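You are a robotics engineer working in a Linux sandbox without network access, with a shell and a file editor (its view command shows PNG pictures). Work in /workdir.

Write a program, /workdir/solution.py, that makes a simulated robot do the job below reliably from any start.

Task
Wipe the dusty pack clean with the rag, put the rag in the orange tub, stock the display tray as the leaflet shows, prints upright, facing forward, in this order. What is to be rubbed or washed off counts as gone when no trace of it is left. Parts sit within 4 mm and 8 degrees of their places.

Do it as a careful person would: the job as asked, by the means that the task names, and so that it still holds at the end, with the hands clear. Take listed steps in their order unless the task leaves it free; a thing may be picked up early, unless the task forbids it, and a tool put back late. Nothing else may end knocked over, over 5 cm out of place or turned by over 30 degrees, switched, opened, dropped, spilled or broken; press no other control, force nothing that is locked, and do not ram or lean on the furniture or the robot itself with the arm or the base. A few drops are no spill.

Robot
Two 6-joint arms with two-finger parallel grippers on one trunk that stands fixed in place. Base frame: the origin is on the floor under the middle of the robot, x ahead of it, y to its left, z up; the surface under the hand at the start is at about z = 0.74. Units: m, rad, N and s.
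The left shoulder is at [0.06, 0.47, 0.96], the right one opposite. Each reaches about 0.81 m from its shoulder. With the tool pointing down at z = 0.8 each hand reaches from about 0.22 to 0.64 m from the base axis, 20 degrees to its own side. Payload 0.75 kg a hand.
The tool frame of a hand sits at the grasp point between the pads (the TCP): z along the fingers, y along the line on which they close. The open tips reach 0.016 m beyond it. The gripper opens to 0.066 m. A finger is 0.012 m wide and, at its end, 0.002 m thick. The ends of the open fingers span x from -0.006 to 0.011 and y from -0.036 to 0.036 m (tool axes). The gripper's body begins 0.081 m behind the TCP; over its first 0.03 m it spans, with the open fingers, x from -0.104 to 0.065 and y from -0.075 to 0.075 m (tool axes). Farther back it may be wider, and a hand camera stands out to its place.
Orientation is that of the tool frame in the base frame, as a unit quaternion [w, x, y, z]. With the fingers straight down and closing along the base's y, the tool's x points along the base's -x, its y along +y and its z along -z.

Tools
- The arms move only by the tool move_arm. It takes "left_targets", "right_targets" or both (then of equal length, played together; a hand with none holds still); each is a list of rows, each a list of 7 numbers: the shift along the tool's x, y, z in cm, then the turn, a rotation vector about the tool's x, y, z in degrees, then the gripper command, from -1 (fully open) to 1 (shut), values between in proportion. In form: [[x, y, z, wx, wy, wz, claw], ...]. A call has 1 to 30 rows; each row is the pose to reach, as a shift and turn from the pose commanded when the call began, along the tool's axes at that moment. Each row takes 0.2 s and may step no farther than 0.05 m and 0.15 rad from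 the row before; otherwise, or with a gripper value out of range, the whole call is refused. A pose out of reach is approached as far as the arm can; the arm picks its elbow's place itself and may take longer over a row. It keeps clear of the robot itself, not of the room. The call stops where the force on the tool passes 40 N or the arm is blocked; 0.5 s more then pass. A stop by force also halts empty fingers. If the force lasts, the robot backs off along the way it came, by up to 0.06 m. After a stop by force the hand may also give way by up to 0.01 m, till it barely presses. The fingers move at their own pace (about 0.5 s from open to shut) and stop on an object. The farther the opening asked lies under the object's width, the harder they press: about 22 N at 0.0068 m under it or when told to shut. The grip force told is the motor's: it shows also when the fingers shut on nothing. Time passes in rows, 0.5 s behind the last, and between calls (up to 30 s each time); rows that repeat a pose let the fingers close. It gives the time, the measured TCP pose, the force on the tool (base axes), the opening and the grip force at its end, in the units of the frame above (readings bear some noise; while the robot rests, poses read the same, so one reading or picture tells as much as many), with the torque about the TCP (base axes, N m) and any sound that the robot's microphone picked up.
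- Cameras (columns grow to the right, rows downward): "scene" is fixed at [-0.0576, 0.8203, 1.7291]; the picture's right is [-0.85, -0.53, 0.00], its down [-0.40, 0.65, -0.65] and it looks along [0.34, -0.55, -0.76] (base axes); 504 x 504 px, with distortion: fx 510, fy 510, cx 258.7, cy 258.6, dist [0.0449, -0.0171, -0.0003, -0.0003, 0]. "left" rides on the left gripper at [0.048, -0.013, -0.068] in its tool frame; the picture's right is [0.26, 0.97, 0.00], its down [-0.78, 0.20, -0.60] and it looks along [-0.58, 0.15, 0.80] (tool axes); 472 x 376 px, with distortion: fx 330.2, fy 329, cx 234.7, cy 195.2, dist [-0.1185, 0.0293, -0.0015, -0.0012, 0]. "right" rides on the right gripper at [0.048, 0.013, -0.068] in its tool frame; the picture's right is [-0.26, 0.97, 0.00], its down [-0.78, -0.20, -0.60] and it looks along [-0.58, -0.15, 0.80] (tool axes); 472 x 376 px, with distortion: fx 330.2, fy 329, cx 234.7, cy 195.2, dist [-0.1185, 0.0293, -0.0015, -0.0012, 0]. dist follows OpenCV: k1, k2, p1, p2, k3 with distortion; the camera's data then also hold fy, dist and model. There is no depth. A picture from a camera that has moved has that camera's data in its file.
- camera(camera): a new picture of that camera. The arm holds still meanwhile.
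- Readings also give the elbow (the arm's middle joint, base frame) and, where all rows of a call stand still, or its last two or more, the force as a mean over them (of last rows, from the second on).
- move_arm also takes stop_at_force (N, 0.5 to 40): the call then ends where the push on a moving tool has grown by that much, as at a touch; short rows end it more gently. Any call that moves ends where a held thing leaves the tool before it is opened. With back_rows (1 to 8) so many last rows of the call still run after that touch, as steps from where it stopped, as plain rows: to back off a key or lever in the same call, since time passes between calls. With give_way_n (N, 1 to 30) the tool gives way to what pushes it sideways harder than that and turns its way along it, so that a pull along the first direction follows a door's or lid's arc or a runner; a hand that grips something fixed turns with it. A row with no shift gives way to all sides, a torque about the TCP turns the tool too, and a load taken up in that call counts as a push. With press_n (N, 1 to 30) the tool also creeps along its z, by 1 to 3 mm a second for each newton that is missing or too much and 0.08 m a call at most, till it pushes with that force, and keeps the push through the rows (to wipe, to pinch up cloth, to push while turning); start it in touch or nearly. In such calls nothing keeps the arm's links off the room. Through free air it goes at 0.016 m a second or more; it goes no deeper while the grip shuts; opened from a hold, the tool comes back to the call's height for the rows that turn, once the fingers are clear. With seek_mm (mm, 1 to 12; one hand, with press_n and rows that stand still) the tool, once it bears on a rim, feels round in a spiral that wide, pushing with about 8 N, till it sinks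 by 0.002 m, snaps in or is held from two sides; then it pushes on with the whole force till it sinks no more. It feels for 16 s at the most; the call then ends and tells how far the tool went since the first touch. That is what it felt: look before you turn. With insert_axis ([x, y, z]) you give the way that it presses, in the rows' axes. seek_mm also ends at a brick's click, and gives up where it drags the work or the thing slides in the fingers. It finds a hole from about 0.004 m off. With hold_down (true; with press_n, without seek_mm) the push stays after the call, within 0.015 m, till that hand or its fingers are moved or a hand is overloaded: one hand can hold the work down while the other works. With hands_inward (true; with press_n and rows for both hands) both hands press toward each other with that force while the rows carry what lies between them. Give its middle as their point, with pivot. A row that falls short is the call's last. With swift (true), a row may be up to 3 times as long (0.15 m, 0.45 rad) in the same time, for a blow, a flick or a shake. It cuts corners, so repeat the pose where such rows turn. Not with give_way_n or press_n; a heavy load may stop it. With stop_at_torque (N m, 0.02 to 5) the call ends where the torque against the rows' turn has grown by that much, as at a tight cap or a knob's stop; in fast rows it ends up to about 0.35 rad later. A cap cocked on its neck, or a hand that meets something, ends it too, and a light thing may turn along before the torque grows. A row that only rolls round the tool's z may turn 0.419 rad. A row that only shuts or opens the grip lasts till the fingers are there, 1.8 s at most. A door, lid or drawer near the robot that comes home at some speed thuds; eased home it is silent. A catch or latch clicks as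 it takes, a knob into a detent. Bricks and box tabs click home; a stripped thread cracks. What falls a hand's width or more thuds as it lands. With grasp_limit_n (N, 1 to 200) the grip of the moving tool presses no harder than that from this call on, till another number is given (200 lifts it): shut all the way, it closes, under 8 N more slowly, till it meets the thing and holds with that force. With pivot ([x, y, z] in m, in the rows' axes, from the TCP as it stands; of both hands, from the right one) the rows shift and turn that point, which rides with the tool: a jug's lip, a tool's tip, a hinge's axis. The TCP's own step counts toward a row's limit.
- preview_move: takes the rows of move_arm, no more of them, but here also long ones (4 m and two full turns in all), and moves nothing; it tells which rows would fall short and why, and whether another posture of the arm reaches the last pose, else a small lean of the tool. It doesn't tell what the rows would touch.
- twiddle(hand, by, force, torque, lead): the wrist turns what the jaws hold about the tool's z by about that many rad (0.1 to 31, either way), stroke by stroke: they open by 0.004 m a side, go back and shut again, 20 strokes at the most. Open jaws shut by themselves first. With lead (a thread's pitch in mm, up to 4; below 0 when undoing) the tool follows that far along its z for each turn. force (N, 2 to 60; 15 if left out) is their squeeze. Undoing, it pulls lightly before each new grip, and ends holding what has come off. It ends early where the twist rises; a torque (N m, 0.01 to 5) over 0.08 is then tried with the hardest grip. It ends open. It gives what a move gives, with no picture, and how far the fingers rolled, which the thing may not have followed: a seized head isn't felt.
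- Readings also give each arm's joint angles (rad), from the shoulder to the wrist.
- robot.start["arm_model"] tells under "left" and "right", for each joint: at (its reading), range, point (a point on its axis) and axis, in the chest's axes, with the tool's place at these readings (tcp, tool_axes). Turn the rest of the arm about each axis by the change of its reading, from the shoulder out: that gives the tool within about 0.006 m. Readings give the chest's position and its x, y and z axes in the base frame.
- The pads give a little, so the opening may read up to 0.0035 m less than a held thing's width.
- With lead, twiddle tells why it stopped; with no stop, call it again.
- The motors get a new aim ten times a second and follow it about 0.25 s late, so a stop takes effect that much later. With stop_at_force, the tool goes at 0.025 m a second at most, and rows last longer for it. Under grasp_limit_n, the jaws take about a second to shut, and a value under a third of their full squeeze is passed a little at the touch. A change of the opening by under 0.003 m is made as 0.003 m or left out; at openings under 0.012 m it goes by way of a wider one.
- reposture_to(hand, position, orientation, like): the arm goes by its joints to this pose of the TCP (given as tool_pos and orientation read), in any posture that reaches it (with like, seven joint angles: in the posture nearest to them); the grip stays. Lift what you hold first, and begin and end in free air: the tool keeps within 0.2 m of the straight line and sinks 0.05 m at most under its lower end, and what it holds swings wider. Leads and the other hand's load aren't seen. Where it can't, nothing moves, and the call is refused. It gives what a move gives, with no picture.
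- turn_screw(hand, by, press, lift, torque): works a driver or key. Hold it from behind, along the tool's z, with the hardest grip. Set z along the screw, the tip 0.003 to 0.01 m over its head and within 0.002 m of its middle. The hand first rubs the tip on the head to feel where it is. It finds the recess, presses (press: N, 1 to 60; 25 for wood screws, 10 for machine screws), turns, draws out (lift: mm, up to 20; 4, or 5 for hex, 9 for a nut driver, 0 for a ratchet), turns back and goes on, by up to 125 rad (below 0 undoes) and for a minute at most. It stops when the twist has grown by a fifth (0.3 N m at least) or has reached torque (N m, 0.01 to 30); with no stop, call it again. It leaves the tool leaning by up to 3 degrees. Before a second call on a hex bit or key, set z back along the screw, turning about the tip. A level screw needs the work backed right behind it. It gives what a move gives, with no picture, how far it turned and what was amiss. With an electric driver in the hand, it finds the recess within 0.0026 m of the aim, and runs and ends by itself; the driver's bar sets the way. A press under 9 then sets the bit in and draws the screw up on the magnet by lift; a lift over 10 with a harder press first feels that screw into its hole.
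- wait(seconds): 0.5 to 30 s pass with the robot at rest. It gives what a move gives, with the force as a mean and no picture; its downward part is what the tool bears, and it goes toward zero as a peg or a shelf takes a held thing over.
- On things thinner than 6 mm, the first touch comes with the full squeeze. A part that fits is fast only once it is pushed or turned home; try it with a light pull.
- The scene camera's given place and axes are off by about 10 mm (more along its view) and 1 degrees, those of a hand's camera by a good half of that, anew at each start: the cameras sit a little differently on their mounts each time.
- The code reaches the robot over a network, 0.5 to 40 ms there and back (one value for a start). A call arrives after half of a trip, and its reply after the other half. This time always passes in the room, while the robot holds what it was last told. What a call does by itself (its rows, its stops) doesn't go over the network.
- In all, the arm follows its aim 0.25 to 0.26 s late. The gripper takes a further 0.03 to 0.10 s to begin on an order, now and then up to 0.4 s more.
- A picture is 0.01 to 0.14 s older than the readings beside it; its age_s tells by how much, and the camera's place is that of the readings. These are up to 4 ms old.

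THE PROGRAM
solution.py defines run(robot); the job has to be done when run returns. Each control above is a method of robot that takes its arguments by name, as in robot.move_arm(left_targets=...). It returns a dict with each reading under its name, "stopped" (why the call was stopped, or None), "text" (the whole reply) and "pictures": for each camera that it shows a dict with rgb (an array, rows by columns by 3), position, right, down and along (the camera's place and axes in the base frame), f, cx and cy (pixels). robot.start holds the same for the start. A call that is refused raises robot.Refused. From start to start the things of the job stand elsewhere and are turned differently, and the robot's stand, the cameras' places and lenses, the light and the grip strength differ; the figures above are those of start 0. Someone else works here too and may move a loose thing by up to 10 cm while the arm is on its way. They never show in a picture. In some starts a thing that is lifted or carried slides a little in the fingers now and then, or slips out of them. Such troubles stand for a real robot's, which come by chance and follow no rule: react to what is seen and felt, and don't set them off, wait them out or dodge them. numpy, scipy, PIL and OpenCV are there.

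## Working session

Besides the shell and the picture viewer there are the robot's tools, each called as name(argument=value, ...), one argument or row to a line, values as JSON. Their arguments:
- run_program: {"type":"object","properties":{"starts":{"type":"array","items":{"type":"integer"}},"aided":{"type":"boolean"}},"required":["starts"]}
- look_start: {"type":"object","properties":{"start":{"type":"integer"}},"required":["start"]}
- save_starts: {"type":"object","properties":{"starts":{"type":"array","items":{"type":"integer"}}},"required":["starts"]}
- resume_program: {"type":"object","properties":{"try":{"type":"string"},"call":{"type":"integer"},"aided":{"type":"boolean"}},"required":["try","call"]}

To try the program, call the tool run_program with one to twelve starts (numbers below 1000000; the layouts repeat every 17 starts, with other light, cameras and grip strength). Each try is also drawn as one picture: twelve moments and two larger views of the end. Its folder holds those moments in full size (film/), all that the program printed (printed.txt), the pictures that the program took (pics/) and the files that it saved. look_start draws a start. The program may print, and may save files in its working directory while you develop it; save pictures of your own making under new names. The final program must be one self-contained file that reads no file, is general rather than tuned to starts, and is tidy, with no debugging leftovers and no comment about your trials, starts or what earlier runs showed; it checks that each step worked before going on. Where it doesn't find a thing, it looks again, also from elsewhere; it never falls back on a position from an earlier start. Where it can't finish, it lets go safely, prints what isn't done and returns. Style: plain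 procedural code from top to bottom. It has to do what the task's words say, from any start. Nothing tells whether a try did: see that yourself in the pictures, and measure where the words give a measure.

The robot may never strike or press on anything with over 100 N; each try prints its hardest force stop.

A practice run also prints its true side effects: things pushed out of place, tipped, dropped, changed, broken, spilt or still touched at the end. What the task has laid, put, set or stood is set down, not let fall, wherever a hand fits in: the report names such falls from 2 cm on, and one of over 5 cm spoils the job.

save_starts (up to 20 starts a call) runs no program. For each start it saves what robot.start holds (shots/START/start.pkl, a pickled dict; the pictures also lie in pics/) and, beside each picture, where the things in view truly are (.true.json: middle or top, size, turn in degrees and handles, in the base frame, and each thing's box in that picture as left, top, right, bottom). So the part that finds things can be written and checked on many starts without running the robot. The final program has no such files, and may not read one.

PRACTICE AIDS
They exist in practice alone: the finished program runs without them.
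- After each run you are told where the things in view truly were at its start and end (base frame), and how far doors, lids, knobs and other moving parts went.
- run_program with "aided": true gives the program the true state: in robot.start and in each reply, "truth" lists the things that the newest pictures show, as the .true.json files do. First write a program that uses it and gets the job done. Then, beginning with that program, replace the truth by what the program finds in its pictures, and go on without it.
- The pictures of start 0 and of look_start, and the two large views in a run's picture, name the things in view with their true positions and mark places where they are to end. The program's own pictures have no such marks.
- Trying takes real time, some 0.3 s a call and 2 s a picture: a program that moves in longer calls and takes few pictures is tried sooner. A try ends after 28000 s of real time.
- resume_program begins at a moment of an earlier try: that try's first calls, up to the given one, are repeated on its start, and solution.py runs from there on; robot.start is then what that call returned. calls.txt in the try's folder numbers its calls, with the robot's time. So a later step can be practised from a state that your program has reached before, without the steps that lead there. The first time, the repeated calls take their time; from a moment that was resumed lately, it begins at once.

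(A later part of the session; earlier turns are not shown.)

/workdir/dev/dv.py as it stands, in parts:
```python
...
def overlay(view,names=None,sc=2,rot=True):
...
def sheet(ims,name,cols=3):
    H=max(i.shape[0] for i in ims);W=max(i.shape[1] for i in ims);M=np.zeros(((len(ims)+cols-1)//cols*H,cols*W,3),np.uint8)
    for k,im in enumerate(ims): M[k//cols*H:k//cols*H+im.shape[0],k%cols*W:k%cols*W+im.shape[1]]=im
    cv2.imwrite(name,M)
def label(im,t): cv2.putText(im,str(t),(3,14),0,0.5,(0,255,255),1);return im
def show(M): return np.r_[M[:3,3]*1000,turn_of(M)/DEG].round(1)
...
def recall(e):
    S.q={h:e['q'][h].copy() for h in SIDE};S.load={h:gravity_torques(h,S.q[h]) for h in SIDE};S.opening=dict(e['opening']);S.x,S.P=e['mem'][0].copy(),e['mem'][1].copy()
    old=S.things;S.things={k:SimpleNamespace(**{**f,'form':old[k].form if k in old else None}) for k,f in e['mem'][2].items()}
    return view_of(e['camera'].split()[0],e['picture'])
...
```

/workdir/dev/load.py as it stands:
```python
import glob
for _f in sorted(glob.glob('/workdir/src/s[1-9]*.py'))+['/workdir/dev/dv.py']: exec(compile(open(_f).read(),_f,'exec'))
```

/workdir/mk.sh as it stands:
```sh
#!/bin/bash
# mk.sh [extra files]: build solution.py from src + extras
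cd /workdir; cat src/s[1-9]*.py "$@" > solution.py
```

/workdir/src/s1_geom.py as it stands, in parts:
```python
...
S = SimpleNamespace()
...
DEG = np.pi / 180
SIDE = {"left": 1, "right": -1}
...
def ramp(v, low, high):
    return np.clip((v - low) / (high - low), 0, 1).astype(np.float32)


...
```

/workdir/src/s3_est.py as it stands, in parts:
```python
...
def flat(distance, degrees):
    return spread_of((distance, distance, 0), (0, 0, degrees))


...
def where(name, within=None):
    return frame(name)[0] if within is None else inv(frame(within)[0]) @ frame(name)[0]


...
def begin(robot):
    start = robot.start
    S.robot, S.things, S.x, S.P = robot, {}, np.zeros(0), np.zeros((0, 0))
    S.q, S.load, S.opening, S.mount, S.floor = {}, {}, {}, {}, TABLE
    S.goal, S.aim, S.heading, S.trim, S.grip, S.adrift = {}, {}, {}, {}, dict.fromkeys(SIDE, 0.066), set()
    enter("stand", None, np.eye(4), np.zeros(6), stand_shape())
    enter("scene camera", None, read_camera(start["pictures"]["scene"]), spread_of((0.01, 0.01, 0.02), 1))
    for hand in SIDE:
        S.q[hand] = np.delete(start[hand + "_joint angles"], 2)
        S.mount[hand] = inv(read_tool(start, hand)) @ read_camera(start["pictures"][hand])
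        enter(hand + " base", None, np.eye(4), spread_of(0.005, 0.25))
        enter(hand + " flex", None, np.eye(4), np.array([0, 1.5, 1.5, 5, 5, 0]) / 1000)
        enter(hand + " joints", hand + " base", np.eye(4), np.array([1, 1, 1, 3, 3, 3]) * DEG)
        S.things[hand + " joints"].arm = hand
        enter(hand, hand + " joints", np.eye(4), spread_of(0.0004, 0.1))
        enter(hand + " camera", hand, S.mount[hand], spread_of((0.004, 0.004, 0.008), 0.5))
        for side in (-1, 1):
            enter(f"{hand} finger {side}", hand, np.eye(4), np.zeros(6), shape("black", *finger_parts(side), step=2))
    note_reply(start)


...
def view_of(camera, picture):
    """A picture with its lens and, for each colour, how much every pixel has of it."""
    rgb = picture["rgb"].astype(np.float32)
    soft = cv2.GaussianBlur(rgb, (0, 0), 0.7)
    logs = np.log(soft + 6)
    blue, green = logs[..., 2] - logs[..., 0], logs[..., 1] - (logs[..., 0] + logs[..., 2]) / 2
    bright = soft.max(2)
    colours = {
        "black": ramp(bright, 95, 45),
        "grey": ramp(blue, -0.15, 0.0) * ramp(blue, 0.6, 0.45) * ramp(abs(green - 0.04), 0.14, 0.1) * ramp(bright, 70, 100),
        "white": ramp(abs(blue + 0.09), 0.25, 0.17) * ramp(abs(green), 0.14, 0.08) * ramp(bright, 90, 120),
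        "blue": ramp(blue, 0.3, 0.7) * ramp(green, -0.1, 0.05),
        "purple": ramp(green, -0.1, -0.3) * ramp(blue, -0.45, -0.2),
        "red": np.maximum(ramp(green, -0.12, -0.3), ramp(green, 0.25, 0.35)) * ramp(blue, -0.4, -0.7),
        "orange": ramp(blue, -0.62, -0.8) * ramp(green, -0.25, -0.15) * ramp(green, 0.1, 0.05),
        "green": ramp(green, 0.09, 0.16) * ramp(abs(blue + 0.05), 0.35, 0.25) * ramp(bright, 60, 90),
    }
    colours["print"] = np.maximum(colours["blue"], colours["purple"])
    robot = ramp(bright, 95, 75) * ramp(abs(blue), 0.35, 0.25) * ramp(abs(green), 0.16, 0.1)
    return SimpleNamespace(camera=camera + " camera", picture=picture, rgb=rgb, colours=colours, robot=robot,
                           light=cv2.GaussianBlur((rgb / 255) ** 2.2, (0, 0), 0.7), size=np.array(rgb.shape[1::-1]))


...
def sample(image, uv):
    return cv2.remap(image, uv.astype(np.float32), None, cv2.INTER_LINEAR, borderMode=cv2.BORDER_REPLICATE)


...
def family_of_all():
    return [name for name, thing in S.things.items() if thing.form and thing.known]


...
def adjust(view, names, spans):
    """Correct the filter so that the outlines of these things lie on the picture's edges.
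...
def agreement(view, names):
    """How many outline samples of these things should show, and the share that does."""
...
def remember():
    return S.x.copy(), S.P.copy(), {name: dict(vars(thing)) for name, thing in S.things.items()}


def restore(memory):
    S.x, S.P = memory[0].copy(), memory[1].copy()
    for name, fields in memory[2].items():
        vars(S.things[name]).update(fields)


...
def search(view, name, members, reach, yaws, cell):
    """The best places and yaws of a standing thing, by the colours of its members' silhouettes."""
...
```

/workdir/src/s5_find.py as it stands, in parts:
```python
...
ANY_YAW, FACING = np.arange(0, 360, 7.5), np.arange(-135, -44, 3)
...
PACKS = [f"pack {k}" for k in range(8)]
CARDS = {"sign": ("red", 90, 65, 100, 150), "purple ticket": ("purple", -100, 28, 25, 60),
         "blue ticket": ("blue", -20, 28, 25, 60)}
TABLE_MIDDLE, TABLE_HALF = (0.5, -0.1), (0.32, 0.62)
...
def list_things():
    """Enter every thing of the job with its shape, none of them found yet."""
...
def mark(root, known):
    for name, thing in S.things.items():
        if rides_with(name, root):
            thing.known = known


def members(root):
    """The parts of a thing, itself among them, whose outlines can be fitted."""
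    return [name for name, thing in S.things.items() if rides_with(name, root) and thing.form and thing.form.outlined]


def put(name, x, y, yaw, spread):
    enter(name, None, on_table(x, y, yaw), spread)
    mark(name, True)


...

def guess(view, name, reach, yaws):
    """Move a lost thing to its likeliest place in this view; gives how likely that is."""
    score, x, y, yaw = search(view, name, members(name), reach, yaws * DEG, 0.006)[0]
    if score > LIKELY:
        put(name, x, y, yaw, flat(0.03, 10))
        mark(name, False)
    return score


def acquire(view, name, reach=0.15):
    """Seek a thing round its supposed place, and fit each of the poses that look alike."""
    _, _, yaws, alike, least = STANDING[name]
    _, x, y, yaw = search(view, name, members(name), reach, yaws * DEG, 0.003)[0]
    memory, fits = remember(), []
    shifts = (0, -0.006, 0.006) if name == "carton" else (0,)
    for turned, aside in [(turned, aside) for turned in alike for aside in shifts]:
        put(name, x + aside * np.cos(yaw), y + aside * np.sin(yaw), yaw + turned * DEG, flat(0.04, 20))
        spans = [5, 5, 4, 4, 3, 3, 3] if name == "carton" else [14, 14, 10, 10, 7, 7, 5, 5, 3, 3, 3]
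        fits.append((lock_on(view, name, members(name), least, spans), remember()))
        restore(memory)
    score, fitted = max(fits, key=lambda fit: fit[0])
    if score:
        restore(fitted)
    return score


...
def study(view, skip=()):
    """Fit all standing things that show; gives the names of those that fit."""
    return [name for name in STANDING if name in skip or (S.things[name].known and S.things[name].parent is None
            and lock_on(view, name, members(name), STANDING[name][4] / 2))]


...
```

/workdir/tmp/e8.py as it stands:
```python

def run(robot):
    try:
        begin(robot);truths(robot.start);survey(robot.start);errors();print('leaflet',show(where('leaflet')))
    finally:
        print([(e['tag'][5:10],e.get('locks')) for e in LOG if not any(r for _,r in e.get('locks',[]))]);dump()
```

```bash
cd /workdir; cat >> dev/dv.py <<'E'
def loadrun(run):
    import glob
    d=sorted(glob.glob(f'/workdir/runs/{run}*'))[0];st,L=pickle.load(open(d+'/log.pkl','rb'));begin(SimpleNamespace(start=st));list_things();return L
E
cat > tmp/ov.py <<'E'
exec(open('/workdir/dev/load.py').read())
L=loadrun(sys.argv[1]);cols,sc=int(sys.argv[2]),float(sys.argv[3]);sel=eval(sys.argv[4]) if len(sys.argv)>4 else range(len(L));ims=[]
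for i in sel:
    if i>=len(L): continue
    v=recall(L[i]);im=overlay(v,[n for n in family_of_all() if S.things[n].form.outlined and n!='leaflet'],max(sc,1))
    if sc<1: im=cv2.resize(im,None,fx=sc,fy=sc,interpolation=cv2.INTER_AREA)
    ims.append(label(im[:int(376*sc),:int(472*sc)].copy(),f"{i%len(L)} {v.camera[0]} {L[i]['tag'][:22]}"))
sheet(ims,'tmp/a.png',cols)
E
cat > tmp/ls.py <<'E'
import pickle,sys,glob
st,L=pickle.load(open(sorted(glob.glob(f'/workdir/runs/{sys.argv[1]}*'))[0]+'/log.pkl','rb'))
for i in (eval(sys.argv[2]) if len(sys.argv)>2 else range(len(L))):
    if i<len(L): print(i,f"{L[i]['reply']['t']:.0f}",L[i]['camera'][0],L[i]['tag'],' '.join(f'{n}:{r}' for n,r in L[i].get('locks',[])))
E
python3 tmp/ls.py 011_start0; python3 tmp/ov.py 011_start0 4 0.85 "[3,4,5,6,7,9,10,11,12,13,14,15]"
```

```text
0 10 s find<survey 
1 13 r look<find tray:177 tray:0 tray:140 tray:0
2 17 r look<check tray:162
3 17 s find<survey 
4 20 r look<find blue rack:0 blue rack:0
5 22 r look<find blue rack:125 blue rack:134 tray:0
6 26 r look<check blue rack:0
7 28 r look<find blue rack:0 blue rack:0
8 30 r look<find blue rack:120 blue rack:139 tray:0
9 30 s find<survey 
10 34 r look<find purple rack:152 purple rack:175 tray:0 blue rack:0
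11 37 r look<check purple rack:206 tray:0 blue rack:55
12 40 r look<find 
13 45 r look<find 
14 48 r look<find 
15 50 r look<find 
16 54 r look<find block:0
17 57 r look<find 
```

View /workdir/tmp/a.png

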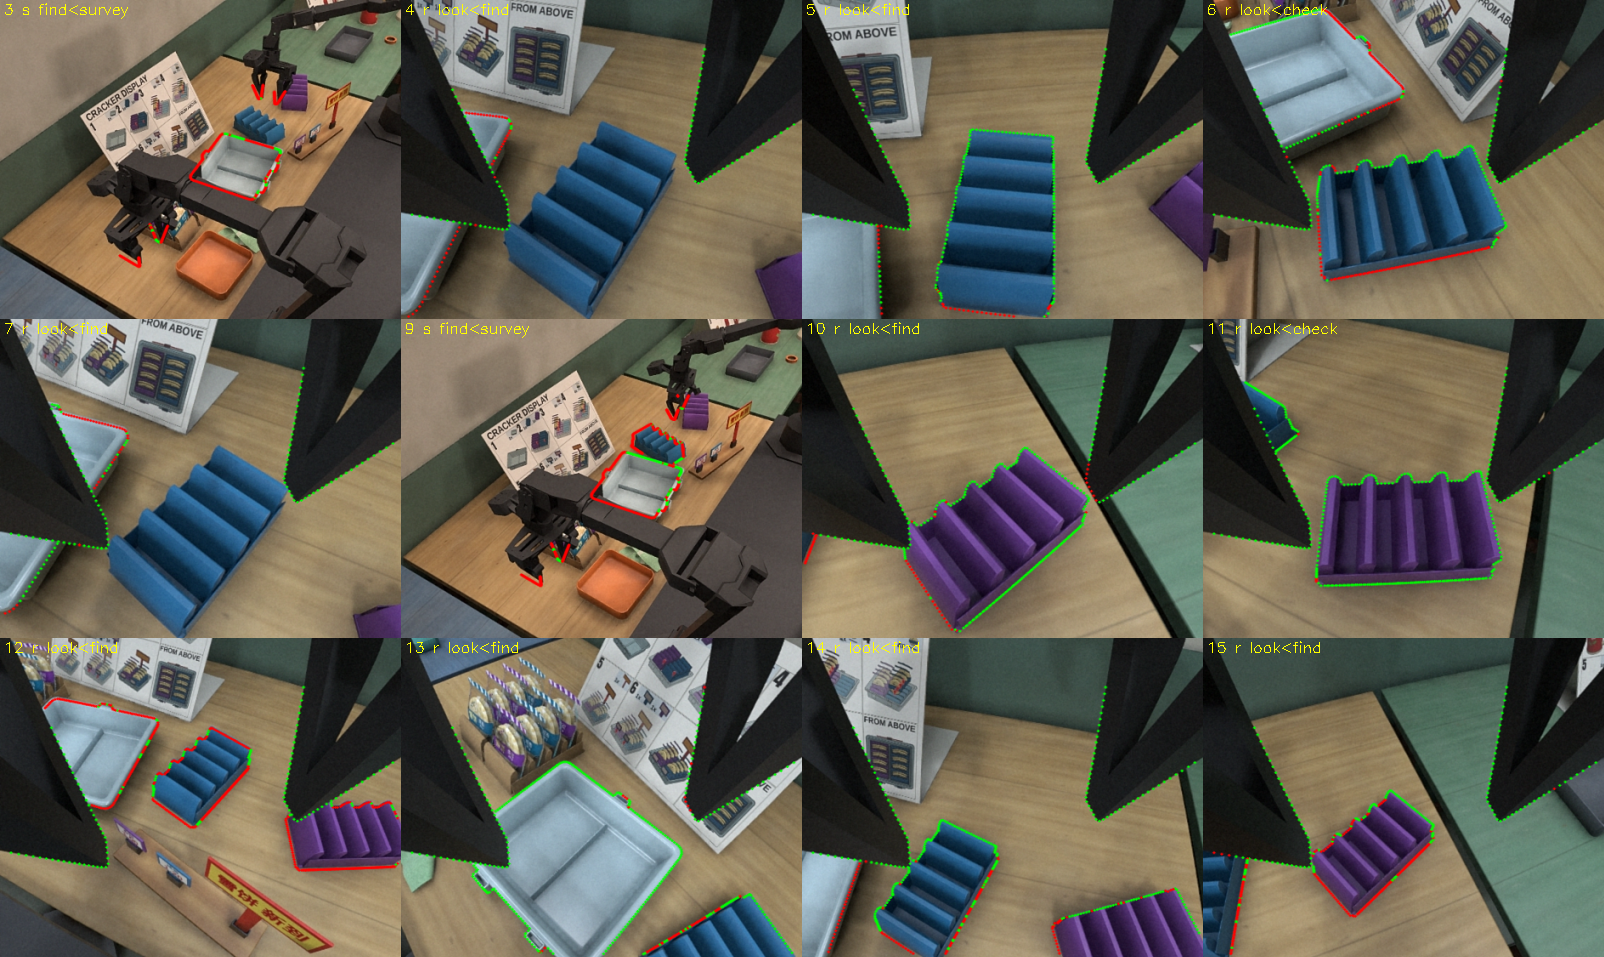

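```bash
cd /workdir; cat > tmp/v7.py <<'E'
exec(open('/workdir/dev/load.py').read())
ims=[]
for run,i,name in (('011_start0',4,'blue rack'),('011_start0',6,'blue rack'),('011_start0',7,'blue rack'),('011_start11',5,'blue rack')):
    L=loadrun(run);v=recall(L[i]);mark(name,False)
    f=search(v,name,[name],.15,ANY_YAW*DEG,.003);_,x,y,yaw=f[0];print(i,np.array(f[:3]))
    mem=remember()
    for t in (0,np.pi):
        restore(mem);put(name,x,y,yaw+t,flat(.04,20));s=adjust(v,[name],[14, 14, 10, 10, 7, 7, 5, 5, 3, 3, 3]);print(round(s),agreement(v,[name]),show(where(name)))
        ims.append(overlay(v,[name],2)[200:750,200:750])
sheet([cv2.resize(i,None,fx=.72,fy=.72) for i in ims],'tmp/a.png',4)
E
python3 tmp/v7.py
```

```text
4 [[ 0.88  0.5  -0.32  1.31]
 [ 0.84  0.5  -0.32  4.45]
 [ 0.82  0.5  -0.32  1.18]]
20 (208, np.float64(0.5721153846153846)) [ 501.3 -323.9  740.     0.     0.    74.5]
5 (205, np.float64(0.6682926829268293)) [ 502.8 -309.7  740.     0.     0.  -105.9]
6 [[ 0.74  0.5  -0.32  1.31]
 [ 0.7   0.5  -0.32  4.45]
 [ 0.68  0.5  -0.31  1.18]]
23 (210, np.float64(0.5142857142857142)) [ 507.3 -323.1  740.     0.     0.    74.4]
7 (212, np.float64(0.6556603773584906)) [ 500.2 -306.5  740.     0.     0.  -105.6]
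7 [[ 0.86  0.5  -0.31  1.31]
 [ 0.81  0.5  -0.32  4.45]
 [ 0.79  0.5  -0.32  1.18]]
11 (208, np.float64(0.5192307692307693)) [ 500.7 -318.3  740.     0.     0.    74.5]
12 (203, np.float64(0.6699507389162561)) [ 503.2 -311.9  740.     0.     0.  -105.7]
5 [[ 0.71  0.66 -0.23  1.31]
 [ 0.7   0.67 -0.23  1.44]
 [ 0.66  0.66 -0.23  4.45]]
30 (210, np.float64(0.3238095238095238)) [ 665.6 -249.9  740.     0.     0.    77.7]
4 (212, np.float64(0.6509433962264151)) [ 661.7 -221.9  740.     0.     0.  -101.8]
```

View /workdir/tmp/a.png

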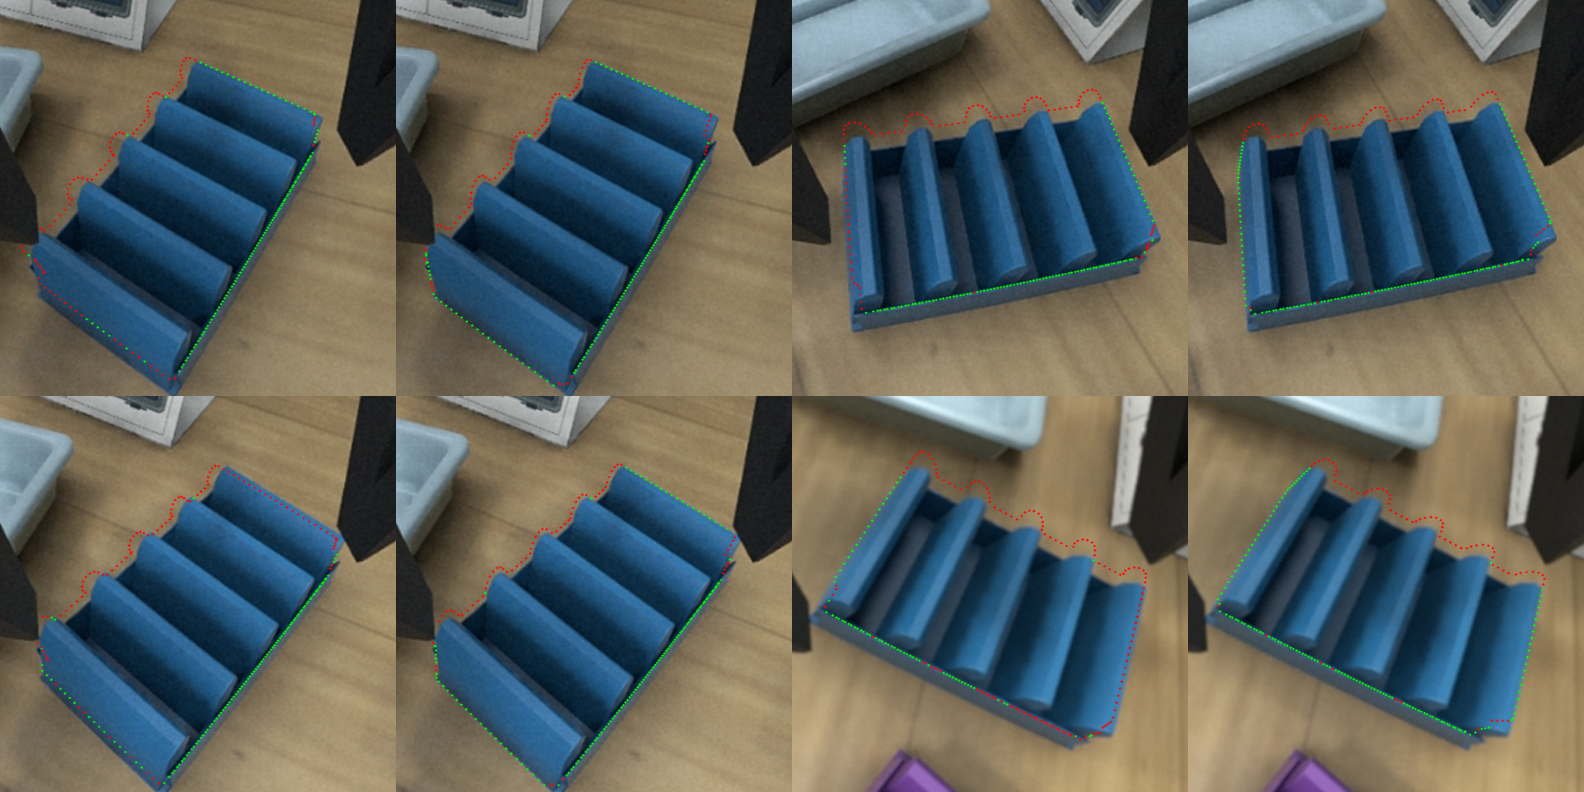

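```bash
cd /workdir; cat > tmp/v8.py <<'E'
exec(open('/workdir/dev/load.py').read())
for run,i,pts in (('011_start0',6,[(1000-792,295),(900-792,312),(1100-792,273)]),('011_start11',5,[(950-792,683-396),(870-792,642-396)]),('011_start0',4,[(260,250),(100,335),(50,285)])):
    L=loadrun(run);v=recall(L[i])
    for x,y in pts:
        u=v.size-1-(np.array([x,y])/.72+200)/2;c=sample(v.rgb,u[None,None])[0,0];l=np.log(c+6);print(c,round(l[2]-l[0],2),round(l[1]-(l[0]+l[2])/2,2))
E
python3 tmp/v8.py
python3 - <<'E'
s=open('/workdir/src/s3_est.py').read()
s=s.replace('''        "blue": ramp(blue, 0.3, 0.7) * ramp(green, -0.1, 0.05),
''','''        "blue": ramp(blue - 0.45 * ramp(bright, 80, 130) * ramp(bright, 30, 45) - 0.4 * ramp(bright, 45, 30), -0.15, 0.2) * ramp(green, -0.12, 0),
''')
s=s.replace('''ramp(blue - 0.45 * ramp(bright, 80, 130) * ramp(bright, 30, 45) - 0.4 * ramp(bright, 45, 30), -0.15, 0.2) * ramp(green, -0.12, 0)''','''ramp(blue - np.interp(bright, (30, 45, 80, 130), (0.4, 0, 0, 0.45)), -0.1, 0.2) * ramp(green, -0.12, 0)''')
s=s.replace('''    colours["print"] = np.maximum(colours["blue"], colours["purple"])''','''    colours["print"] = np.maximum(ramp(blue, 0.3, 0.7) * ramp(green, -0.1, 0.05), colours["purple"])''')
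open('/workdir/src/s3_est.py','w').write(s)
s=open('/workdir/src/s5_find.py').read()
s=s.replace('''def guess(view''','''def seek(view, name, reach, yaws, cell):
    """The score, place and yaw of a standing thing's best match in a view."""
    return search(view, name, members(name)[:8 if name == "carton" else 1], reach, yaws * DEG, cell)[0]


def guess(view''')
s=s.replace("search(view, name, members(name), reach, yaws * DEG, 0.006)[0]","seek(view, name, reach, yaws, 0.006)").replace("search(view, name, members(name), reach, yaws * DEG, 0.003)[0]","seek(view, name, reach, yaws, 0.003)")
open('/workdir/src/s5_find.py','w').write(s)
E
python3 tmp/v7.py | grep float
cat > tmp/v9.py <<'E'
exec(open('/workdir/dev/load.py').read())
ims=[]
for run,i in (('011_start0',12),('011_start11',10),('011_start11',11),('011_start11',12)):
    L=loadrun(run);v=recall(L[i]);print(L[i]['tag'],study(v));name='block';sc=guess(v,name,.3,FACING);print(sc,show(where('sign')));print(acquire(v,name),show(where('sign')));mark(name,True)
    ims.append(overlay(v,members(name),1))
sheet(ims,'tmp/a.png',4)
E
python3 tmp/v9.py
```

```text
[60.71 71.69 82.52] 0.28 0.01
[58.38 74.06 86.41] 0.36 0.04
[59.03 72.52 82.42] 0.31 0.03
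[68.15 80.47 89.24] 0.25 0.03
[66.66 82.   91.34] 0.29 0.05
[76.12 79.52 85.46] 0.11 -0.01
[38.09 60.42 78.42] 0.65 0.09
[33.58 68.95 99.82] 0.98 0.15
5 (212, np.float64(0.7264150943396226)) [ 501.6 -323.9  740.     0.     0.    74.7]
2 (202, np.float64(0.8712871287128713)) [ 495.  -319.   740.     0.     0.  -105.5]
7 (209, np.float64(0.6842105263157895)) [ 503.2 -325.2  740.     0.     0.    74.6]
6 (212, np.float64(0.8820754716981132)) [ 495.7 -320.5  740.     0.     0.  -105.3]
7 (208, np.float64(0.4567307692307692)) [ 500.8 -317.7  740.     0.     0.    74.5]
13 (203, np.float64(0.6748768472906403)) [ 503.  -312.1  740.     0.     0.  -105.6]
11 (209, np.float64(0.6507177033492823)) [ 663.5 -247.2  740.     0.     0.    78.5]
4 (208, np.float64(0.8894230769230769)) [ 656.4 -238.8  740.     0.     0.  -101.4]
look<find ['tray', 'blue rack', 'purple rack']
0.09622757118868541 [ 440. -380.  755.    0.    0.    0.]
224.0 [ 277.9 -465.4  755.    -0.9    0.6 -105.2]
look<check ['tray', 'blue rack', 'purple rack']
4.6198755812067474e-08 [ 590. -100.  755.    0.    0.    0.]
0 [ 590. -100.  755.    0.    0.    0.]
look<find ['tray', 'blue rack', 'purple rack']
0.21557054391356328 [ 433.3 -412.9  755.     0.     0.   -75. ]
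0 [ 433.3 -412.9  755.     0.     0.   -75. ]
look<find ['tray', 'blue rack', 'purple rack']
7.452172923194667e-08 [ 570. -120.  755.    0.    0.    0.]
0 [ 570. -120.  755.    0.    0.    0.]
```

View /workdir/tmp/a.png

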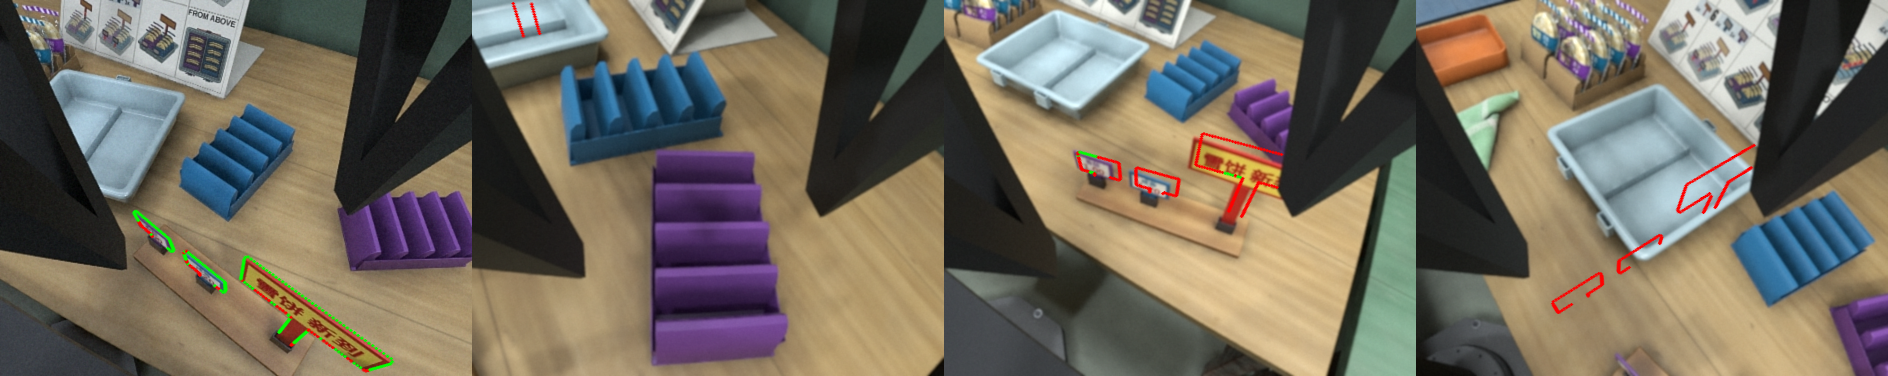

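```bash
cd /workdir; python3 - <<'E'
s=open('/workdir/src/s3_est.py').read()
s=s.replace('''ramp(blue - np.interp(bright, (30, 45, 80, 130), (0.4, 0, 0, 0.45)), -0.1, 0.2) * ramp(green, -0.12, 0)''','''ramp(blue - np.interp(bright, (30, 50, 95, 135), (0.5, 0, 0, 0.6)), -0.22, 0.08) * ramp(green, -0.15, -0.05)''')
s=s.replace('''    colours["print"] =''','''    colours["red"] = cv2.morphologyEx(colours["red"], cv2.MORPH_CLOSE, np.ones((7, 7), np.uint8))
    colours["print"] =''')
open('/workdir/src/s3_est.py','w').write(s)
E
python3 tmp/v7.py | grep float; cp tmp/a.png tmp/b.png; python3 tmp/v9.py; python3 - <<'E'
import cv2,numpy as np
exec(open('/workdir/dev/load.py').read())
L=loadrun('011_start11');v=recall(L[11]);ims=[cv2.cvtColor((v.colours[c][::-1,::-1]*255).astype(np.uint8),cv2.COLOR_GRAY2BGR) for c in('red','blue','purple','grey')]
a=cv2.imread('tmp/a.png');cv2.imwrite('tmp/a.png',cv2.resize(np.vstack([a,np.hstack(ims)]),None,fx=.8,fy=.8))
E
```

```text
5 (212, np.float64(0.7311320754716981)) [ 501.7 -324.   740.     0.     0.    74.7]
2 (202, np.float64(0.8811881188118812)) [ 494.8 -319.4  740.     0.     0.  -105.6]
7 (209, np.float64(0.6842105263157895)) [ 503.3 -325.   740.     0.     0.    74.6]
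6 (212, np.float64(0.8773584905660378)) [ 495.7 -320.5  740.     0.     0.  -105.3]
4 (208, np.float64(0.75)) [ 502.4 -322.   740.     0.     0.    74.8]
1 (199, np.float64(0.8743718592964824)) [ 496.3 -318.3  740.     0.     0.  -105.4]
10 (209, np.float64(0.6650717703349283)) [ 663.6 -246.3  740.     0.     0.    78.5]
4 (208, np.float64(0.8942307692307693)) [ 656.2 -239.1  740.     0.     0.  -101.4]
look<find ['tray', 'blue rack', 'purple rack']
0.3155630180634648 [ 275.7 -464.   755.     0.     0.  -111. ]
235.0 [ 278.1 -465.4  755.    -0.8    0.5 -105.1]
look<check ['tray', 'blue rack', 'purple rack']
4.238552517361111e-08 [ 590. -100.  755.    0.    0.    0.]
0 [ 590. -100.  755.    0.    0.    0.]
look<find ['tray', 'blue rack', 'purple rack']
0.4164429414107503 [ 430.1 -408.9  755.     0.     0.   -81. ]
0 [ 430.1 -408.9  755.     0.     0.   -81. ]
look<find ['tray', 'blue rack', 'purple rack']
6.221025482839163e-08 [ 570. -120.  755.    0.    0.    0.]
0 [ 570. -120.  755.    0.    0.    0.]
```

View /workdir/tmp/a.png

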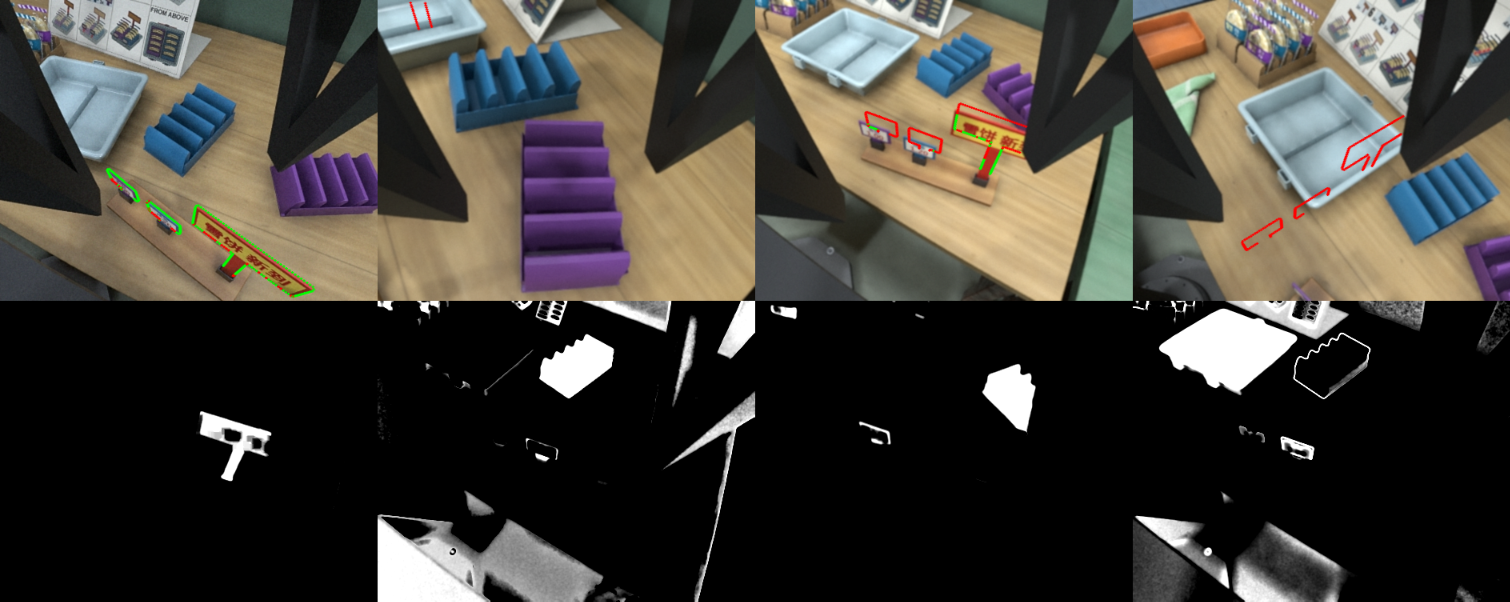

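```bash
cd /workdir; python3 - <<'E'
s=open('/workdir/src/s3_est.py').read()
s=s.replace('''    bright = soft.max(2)
''','''    bright = soft.max(2)
    wood = (abs(blue + 0.52) < 0.2) & (abs(green - 0.075) < 0.06) & (bright > 110)
    if wood.mean() > 0.05:
        S.cast[camera] = np.median(blue[wood]) + 0.5, np.median(green[wood]) - 0.075
    blue, green = blue - S.cast[camera][0], green - S.cast[camera][1]
''')
s=s.replace('''        "purple": ramp(''','''        "cool": ramp(blue, -0.36, -0.14) * ramp(bright, 35, 55),
        "purple": ramp(''')
s=s.replace('ramp(abs(blue + 0.09), 0.25, 0.17)','ramp(abs(blue + 0.07), 0.2, 0.13)')
s=s.replace('''    S.q, S.load, S.opening,''','''    S.cast = dict.fromkeys(("scene", *SIDE), (0, 0))
    S.q, S.load, S.opening,''')
open('/workdir/src/s3_est.py','w').write(s)
s=open('/workdir/src/s5_find.py').read()
s=s.replace('''"purple ticket": ("purple",''','''"purple ticket": ("cool",''').replace('''"blue ticket": ("blue",''','''"blue ticket": ("cool",''')
open('/workdir/src/s5_find.py','w').write(s)
E
python3 tmp/v9.py | grep -v look; ./mk.sh dev/dv.py dev/hook.py tmp/e8.py
```

```text
0.3314816348523979 [ 275.7 -464.   755.     0.     0.  -111. ]
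256.0 [ 278.1 -465.6  755.    -0.8    0.5 -105.2]
4.1868628525152437e-08 [ 590. -100.  755.    0.    0.    0.]
0 [ 590. -100.  755.    0.    0.    0.]
0.4056165130050094 [ 430.1 -408.9  755.     0.     0.   -81. ]
209.0 [ 425.  -407.7  755.1    1.4   -0.9  -77.5]
6.704005858742855e-08 [ 570. -120.  755.    0.    0.    0.]
0 [ 570. -120.  755.    0.    0.    0.]
```

run_program(
  starts=[0,11],
  aided=true,
)

```text
start 0: the program crashed; ended at 60 s after 37 calls; force stops 0; side effects: none; picture: runs/012_start0/film.png
truly, at the start (base frame, m): dusty pack middle [0.465, 0.126, 0.804], turned -88.0 degrees; display tray middle [0.436, -0.083, 0.767], turned -83.0 degrees; purple rack middle [0.475, -0.573, 0.767], turned -155.0 degrees; new sweet cracker pack middle [0.497, 0.227, 0.804], turned -88.0 degrees; new sweet cracker pack middle [0.533, 0.228, 0.804], turned -88.0 degrees; new sweet cracker pack middle [0.573, 0.13, 0.804], turned -88.0 degrees; purple price ticket middle [0.318, -0.274, 0.785], turned -104.0 degrees; blue rack middle [0.49, -0.313, 0.767], turned -105.0 degrees; new salted cracker pack middle [0.461, 0.226, 0.804], turned -88.0 degrees; new salted cracker pack middle [0.501, 0.127, 0.804], turned -88.0 degrees; new salted cracker pack middle [0.537, 0.128, 0.804], turned -88.0 degrees; new salted cracker pack middle [0.569, 0.23, 0.804], turned -88.0 degrees; blue price ticket middle [0.299, -0.351, 0.785], turned -104.0 degrees; red sign middle [0.274, -0.459, 0.83], turned -104.0 degrees; teal tray middle [0.402, 0.78, 0.757], turned -90.0 degrees; ticket block middle [0.294, -0.371, 0.757], turned -104.0 degrees
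truly, at the end (base frame, m): rag middle [0.282, 0.112, 0.752], its own corners [[0.368, 0.166, 0.747], [0.309, 0.109, 0.743], [0.225, 0.022, 0.743], [0.238, 0.169, 0.743]], 50% lying open; dusty pack middle [0.465, 0.126, 0.804], turned -88.0 degrees; tub top [0.311, 0.27, 0.744], turned -92.0 degrees; display tray middle [0.436, -0.083, 0.767], turned -83.0 degrees; purple rack middle [0.475, -0.573, 0.767], turned -155.0 degrees; new sweet cracker pack middle [0.497, 0.227, 0.804], turned -88.0 degrees; new sweet cracker pack middle [0.533, 0.228, 0.804], turned -88.0 degrees; new sweet cracker pack middle [0.573, 0.13, 0.804], turned -88.0 degrees; purple price ticket middle [0.318, -0.274, 0.785], turned -104.0 degrees; blue rack middle [0.49, -0.313, 0.767], turned -105.0 degrees; new salted cracker pack middle [0.461, 0.226, 0.804], turned -88.0 degrees; new salted cracker pack middle [0.501, 0.127, 0.804], turned -88.0 degrees; new salted cracker pack middle [0.537, 0.128, 0.804], turned -88.0 degrees; new salted cracker pack middle [0.569, 0.23, 0.804], turned -88.0 degrees; blue price ticket middle [0.299, -0.351, 0.785], turned -104.0 degrees; red sign middle [0.274, -0.459, 0.83], turned -104.0 degrees
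[('surve', None), ('surve', None), ('surve', None), ('find', None), ('check', [('block', 0)]), ('find', None), ('find', None), ('find', [('carton', 0), ('carton', 0), ('carton', 0)]), ('find', None), ('find', None)]
Traceback (most recent call last):
  File "solution.py", line 1190, in run
    begin(robot);truths(robot.start);survey(robot.start);errors();print('leaflet',show(where('leaflet')))
                                     ~~~~~~^^^^^^^^^^^^^
  File "solution.py", line 1080, in survey
    find(name, False)
    ~~~~^^^^^^^^^^^^^
  File "solution.py", line 1047, in find
    raise Trouble(f"the {name} is nowhere to be seen")
<run_path>.Trouble: the carton is nowhere to be seen

start 11: the program crashed; ended at 86 s after 47 calls; force stops 0; side effects: none; picture: runs/012_start11/film.png
truly, at the start (base frame, m): rag middle [0.382, 0.212, 0.752], its own corners [[0.468, 0.266, 0.747], [0.409, 0.209, 0.743], [0.325, 0.122, 0.743], [0.338, 0.269, 0.743]], 50% lying open; dusty pack middle [0.565, 0.222, 0.804], turned -85.0 degrees; tub top [0.414, 0.431, 0.744], turned -93.0 degrees; display tray middle [0.56, -0.012, 0.767], turned -90.0 degrees; purple rack middle [0.637, -0.413, 0.767], turned -27.0 degrees; new sweet cracker pack middle [0.593, 0.325, 0.804], turned -85.0 degrees; new sweet cracker pack middle [0.629, 0.327, 0.804], turned -85.0 degrees; new sweet cracker pack middle [0.673, 0.231, 0.804], turned -85.0 degrees; purple price ticket middle [0.38, -0.226, 0.785], turned -80.0 degrees; blue rack middle [0.659, -0.233, 0.767], turned -102.0 degrees; new salted cracker pack middle [0.557, 0.322, 0.804], turned -85.0 degrees; new salted cracker pack middle [0.601, 0.225, 0.804], turned -85.0 degrees; new salted cracker pack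 middle [0.637, 0.228, 0.804], turned -85.0 degrees; new salted cracker pack middle [0.665, 0.33, 0.804], turned -85.0 degrees; blue price ticket middle [0.394, -0.304, 0.785], turned -80.0 degrees; orange tub middle [0.414, 0.431, 0.76], turned -93.0 degrees
truly, at the end (base frame, m): rag middle [0.382, 0.212, 0.752], its own corners [[0.468, 0.266, 0.747], [0.409, 0.209, 0.743], [0.325, 0.122, 0.743], [0.338, 0.269, 0.743]], 50% lying open; dusty pack middle [0.565, 0.222, 0.804], turned -85.0 degrees; tub top [0.414, 0.431, 0.744], turned -93.0 degrees; display tray middle [0.56, -0.012, 0.767], turned -90.0 degrees; purple rack middle [0.637, -0.413, 0.767], turned -27.0 degrees; new sweet cracker pack middle [0.593, 0.325, 0.804], turned -85.0 degrees; new sweet cracker pack middle [0.629, 0.327, 0.804], turned -85.0 degrees; new sweet cracker pack middle [0.673, 0.231, 0.804], turned -85.0 degrees; purple price ticket middle [0.38, -0.226, 0.785], turned -80.0 degrees; blue rack middle [0.659, -0.233, 0.767], turned -102.0 degrees; new salted cracker pack middle [0.557, 0.322, 0.804], turned -85.0 degrees; new salted cracker pack middle [0.601, 0.225, 0.804], turned -85.0 degrees; new salted cracker pack middle [0.637, 0.228, 0.804], turned -85.0 degrees; new salted cracker pack middle [0.665, 0.33, 0.804], turned -85.0 degrees; blue price ticket middle [0.394, -0.304, 0.785], turned -80.0 degrees; red sign middle [0.415, -0.412, 0.83], turned -80.0 degrees
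[('surve', None), ('surve', None), ('surve', None), ('find', None), ('check', [('block', 0)]), ('find', None), ('find', None), ('find', [('carton', 0), ('carton', 0), ('carton', 0)]), ('find', [('carton', 0), ('carton', 0), ('carton', 0)]), ('find', [('carton', 0), ('carton', 0), ('carton', 0)]), ('find', None), ('find', [('carton', 0), ('carton', 0), ('carton', 0)]), ('find', [('carton', 0), ('carton', 0), ('carton', 0)]), ('find', [('carton', 0), ('carton', 0), ('carton', 0)]), ('find', None)]
Traceback (most recent call last):
  File "solution.py", line 1190, in run
    begin(robot);truths(robot.start);survey(robot.start);errors();print('leaflet',show(where('leaflet')))
                                     ~~~~~~^^^^^^^^^^^^^
  File "solution.py", line 1080, in survey
    find(name, False)
    ~~~~^^^^^^^^^^^^^
  File "solution.py", line 1047, in find
    raise Trouble(f"the {name} is nowhere to be seen")
<run_path>.Trouble: the carton is nowhere to be seen
```

```bash
cd /workdir; python3 tmp/ls.py 012_start0 "range(9,30)"; cat > tmp/w1.py <<'E'
exec(open('/workdir/dev/load.py').read())
ims=[]
for run,i in (('012_start0',13),('012_start0',15),('012_start11',13),('012_start11',14),('012_start11',15),('012_start11',16)):
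    L=loadrun(run);v=recall(L[i]);name='carton';f=search(v,name,PACKS,.2,FACING*DEG,.003);print(i,np.array(f[:2]).round(3).tolist());_,x,y,yaw=f[0]
    put(name,x,y,yaw,flat(.04,20));s=adjust(v,PACKS,[5,5,4,4,3,3,3]);print(round(s),agreement(v,PACKS),show(where(name)))
    ims.append(overlay(v,PACKS,2)[150:650,220:750])
sheet(ims,'tmp/a.png',3)
E
python3 tmp/w1.py
```

```text
9 31 r look<find 
10 33 r look<find block:244 tray:144 blue rack:185 purple rack:64
11 37 r look<check block:0
12 40 r look<find block:228 tray:76 blue rack:186 purple rack:33
13 44 l look<find 
14 47 l look<find 
15 51 l look<find carton:0 carton:0 carton:0
16 56 l look<find 
17 60 l look<find 
13 [[0.209, 0.504, 0.17, -1.466], [0.205, 0.504, 0.17, -1.518]]
7 (551, np.float64(0.6987295825771325)) [511.6 186.5 740.    0.    0.  -86.6]
15 [[0.274, 0.503, 0.171, -1.466], [0.273, 0.503, 0.174, -1.414]]
15 (507, np.float64(0.5601577909270217)) [511.2 168.7 740.    0.    0.  -85.7]
13 [[0.19, 0.537, 0.266, -1.466], [0.183, 0.537, 0.263, -1.414]]
9 (472, np.float64(0.3050847457627119)) [531.8 268.3 740.    0.    0.  -83.5]
14 [[0.155, 0.551, 0.258, -1.414], [0.151, 0.548, 0.267, -1.466]]
13 (495, np.float64(0.2545454545454545)) [550.4 254.3 740.    0.    0.  -79.1]
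15 [[0.248, 0.611, 0.267, -1.466], [0.242, 0.611, 0.267, -1.414]]
61 (482, np.float64(0.4854771784232365)) [605.5 271.5 740.    0.    0.  -83.8]
16 [[0.246, 0.611, 0.267, -1.414], [0.24, 0.611, 0.276, -1.466]]
16 (506, np.float64(0.5928853754940712)) [604.2 275.4 740.    0.    0.  -83.4]
```

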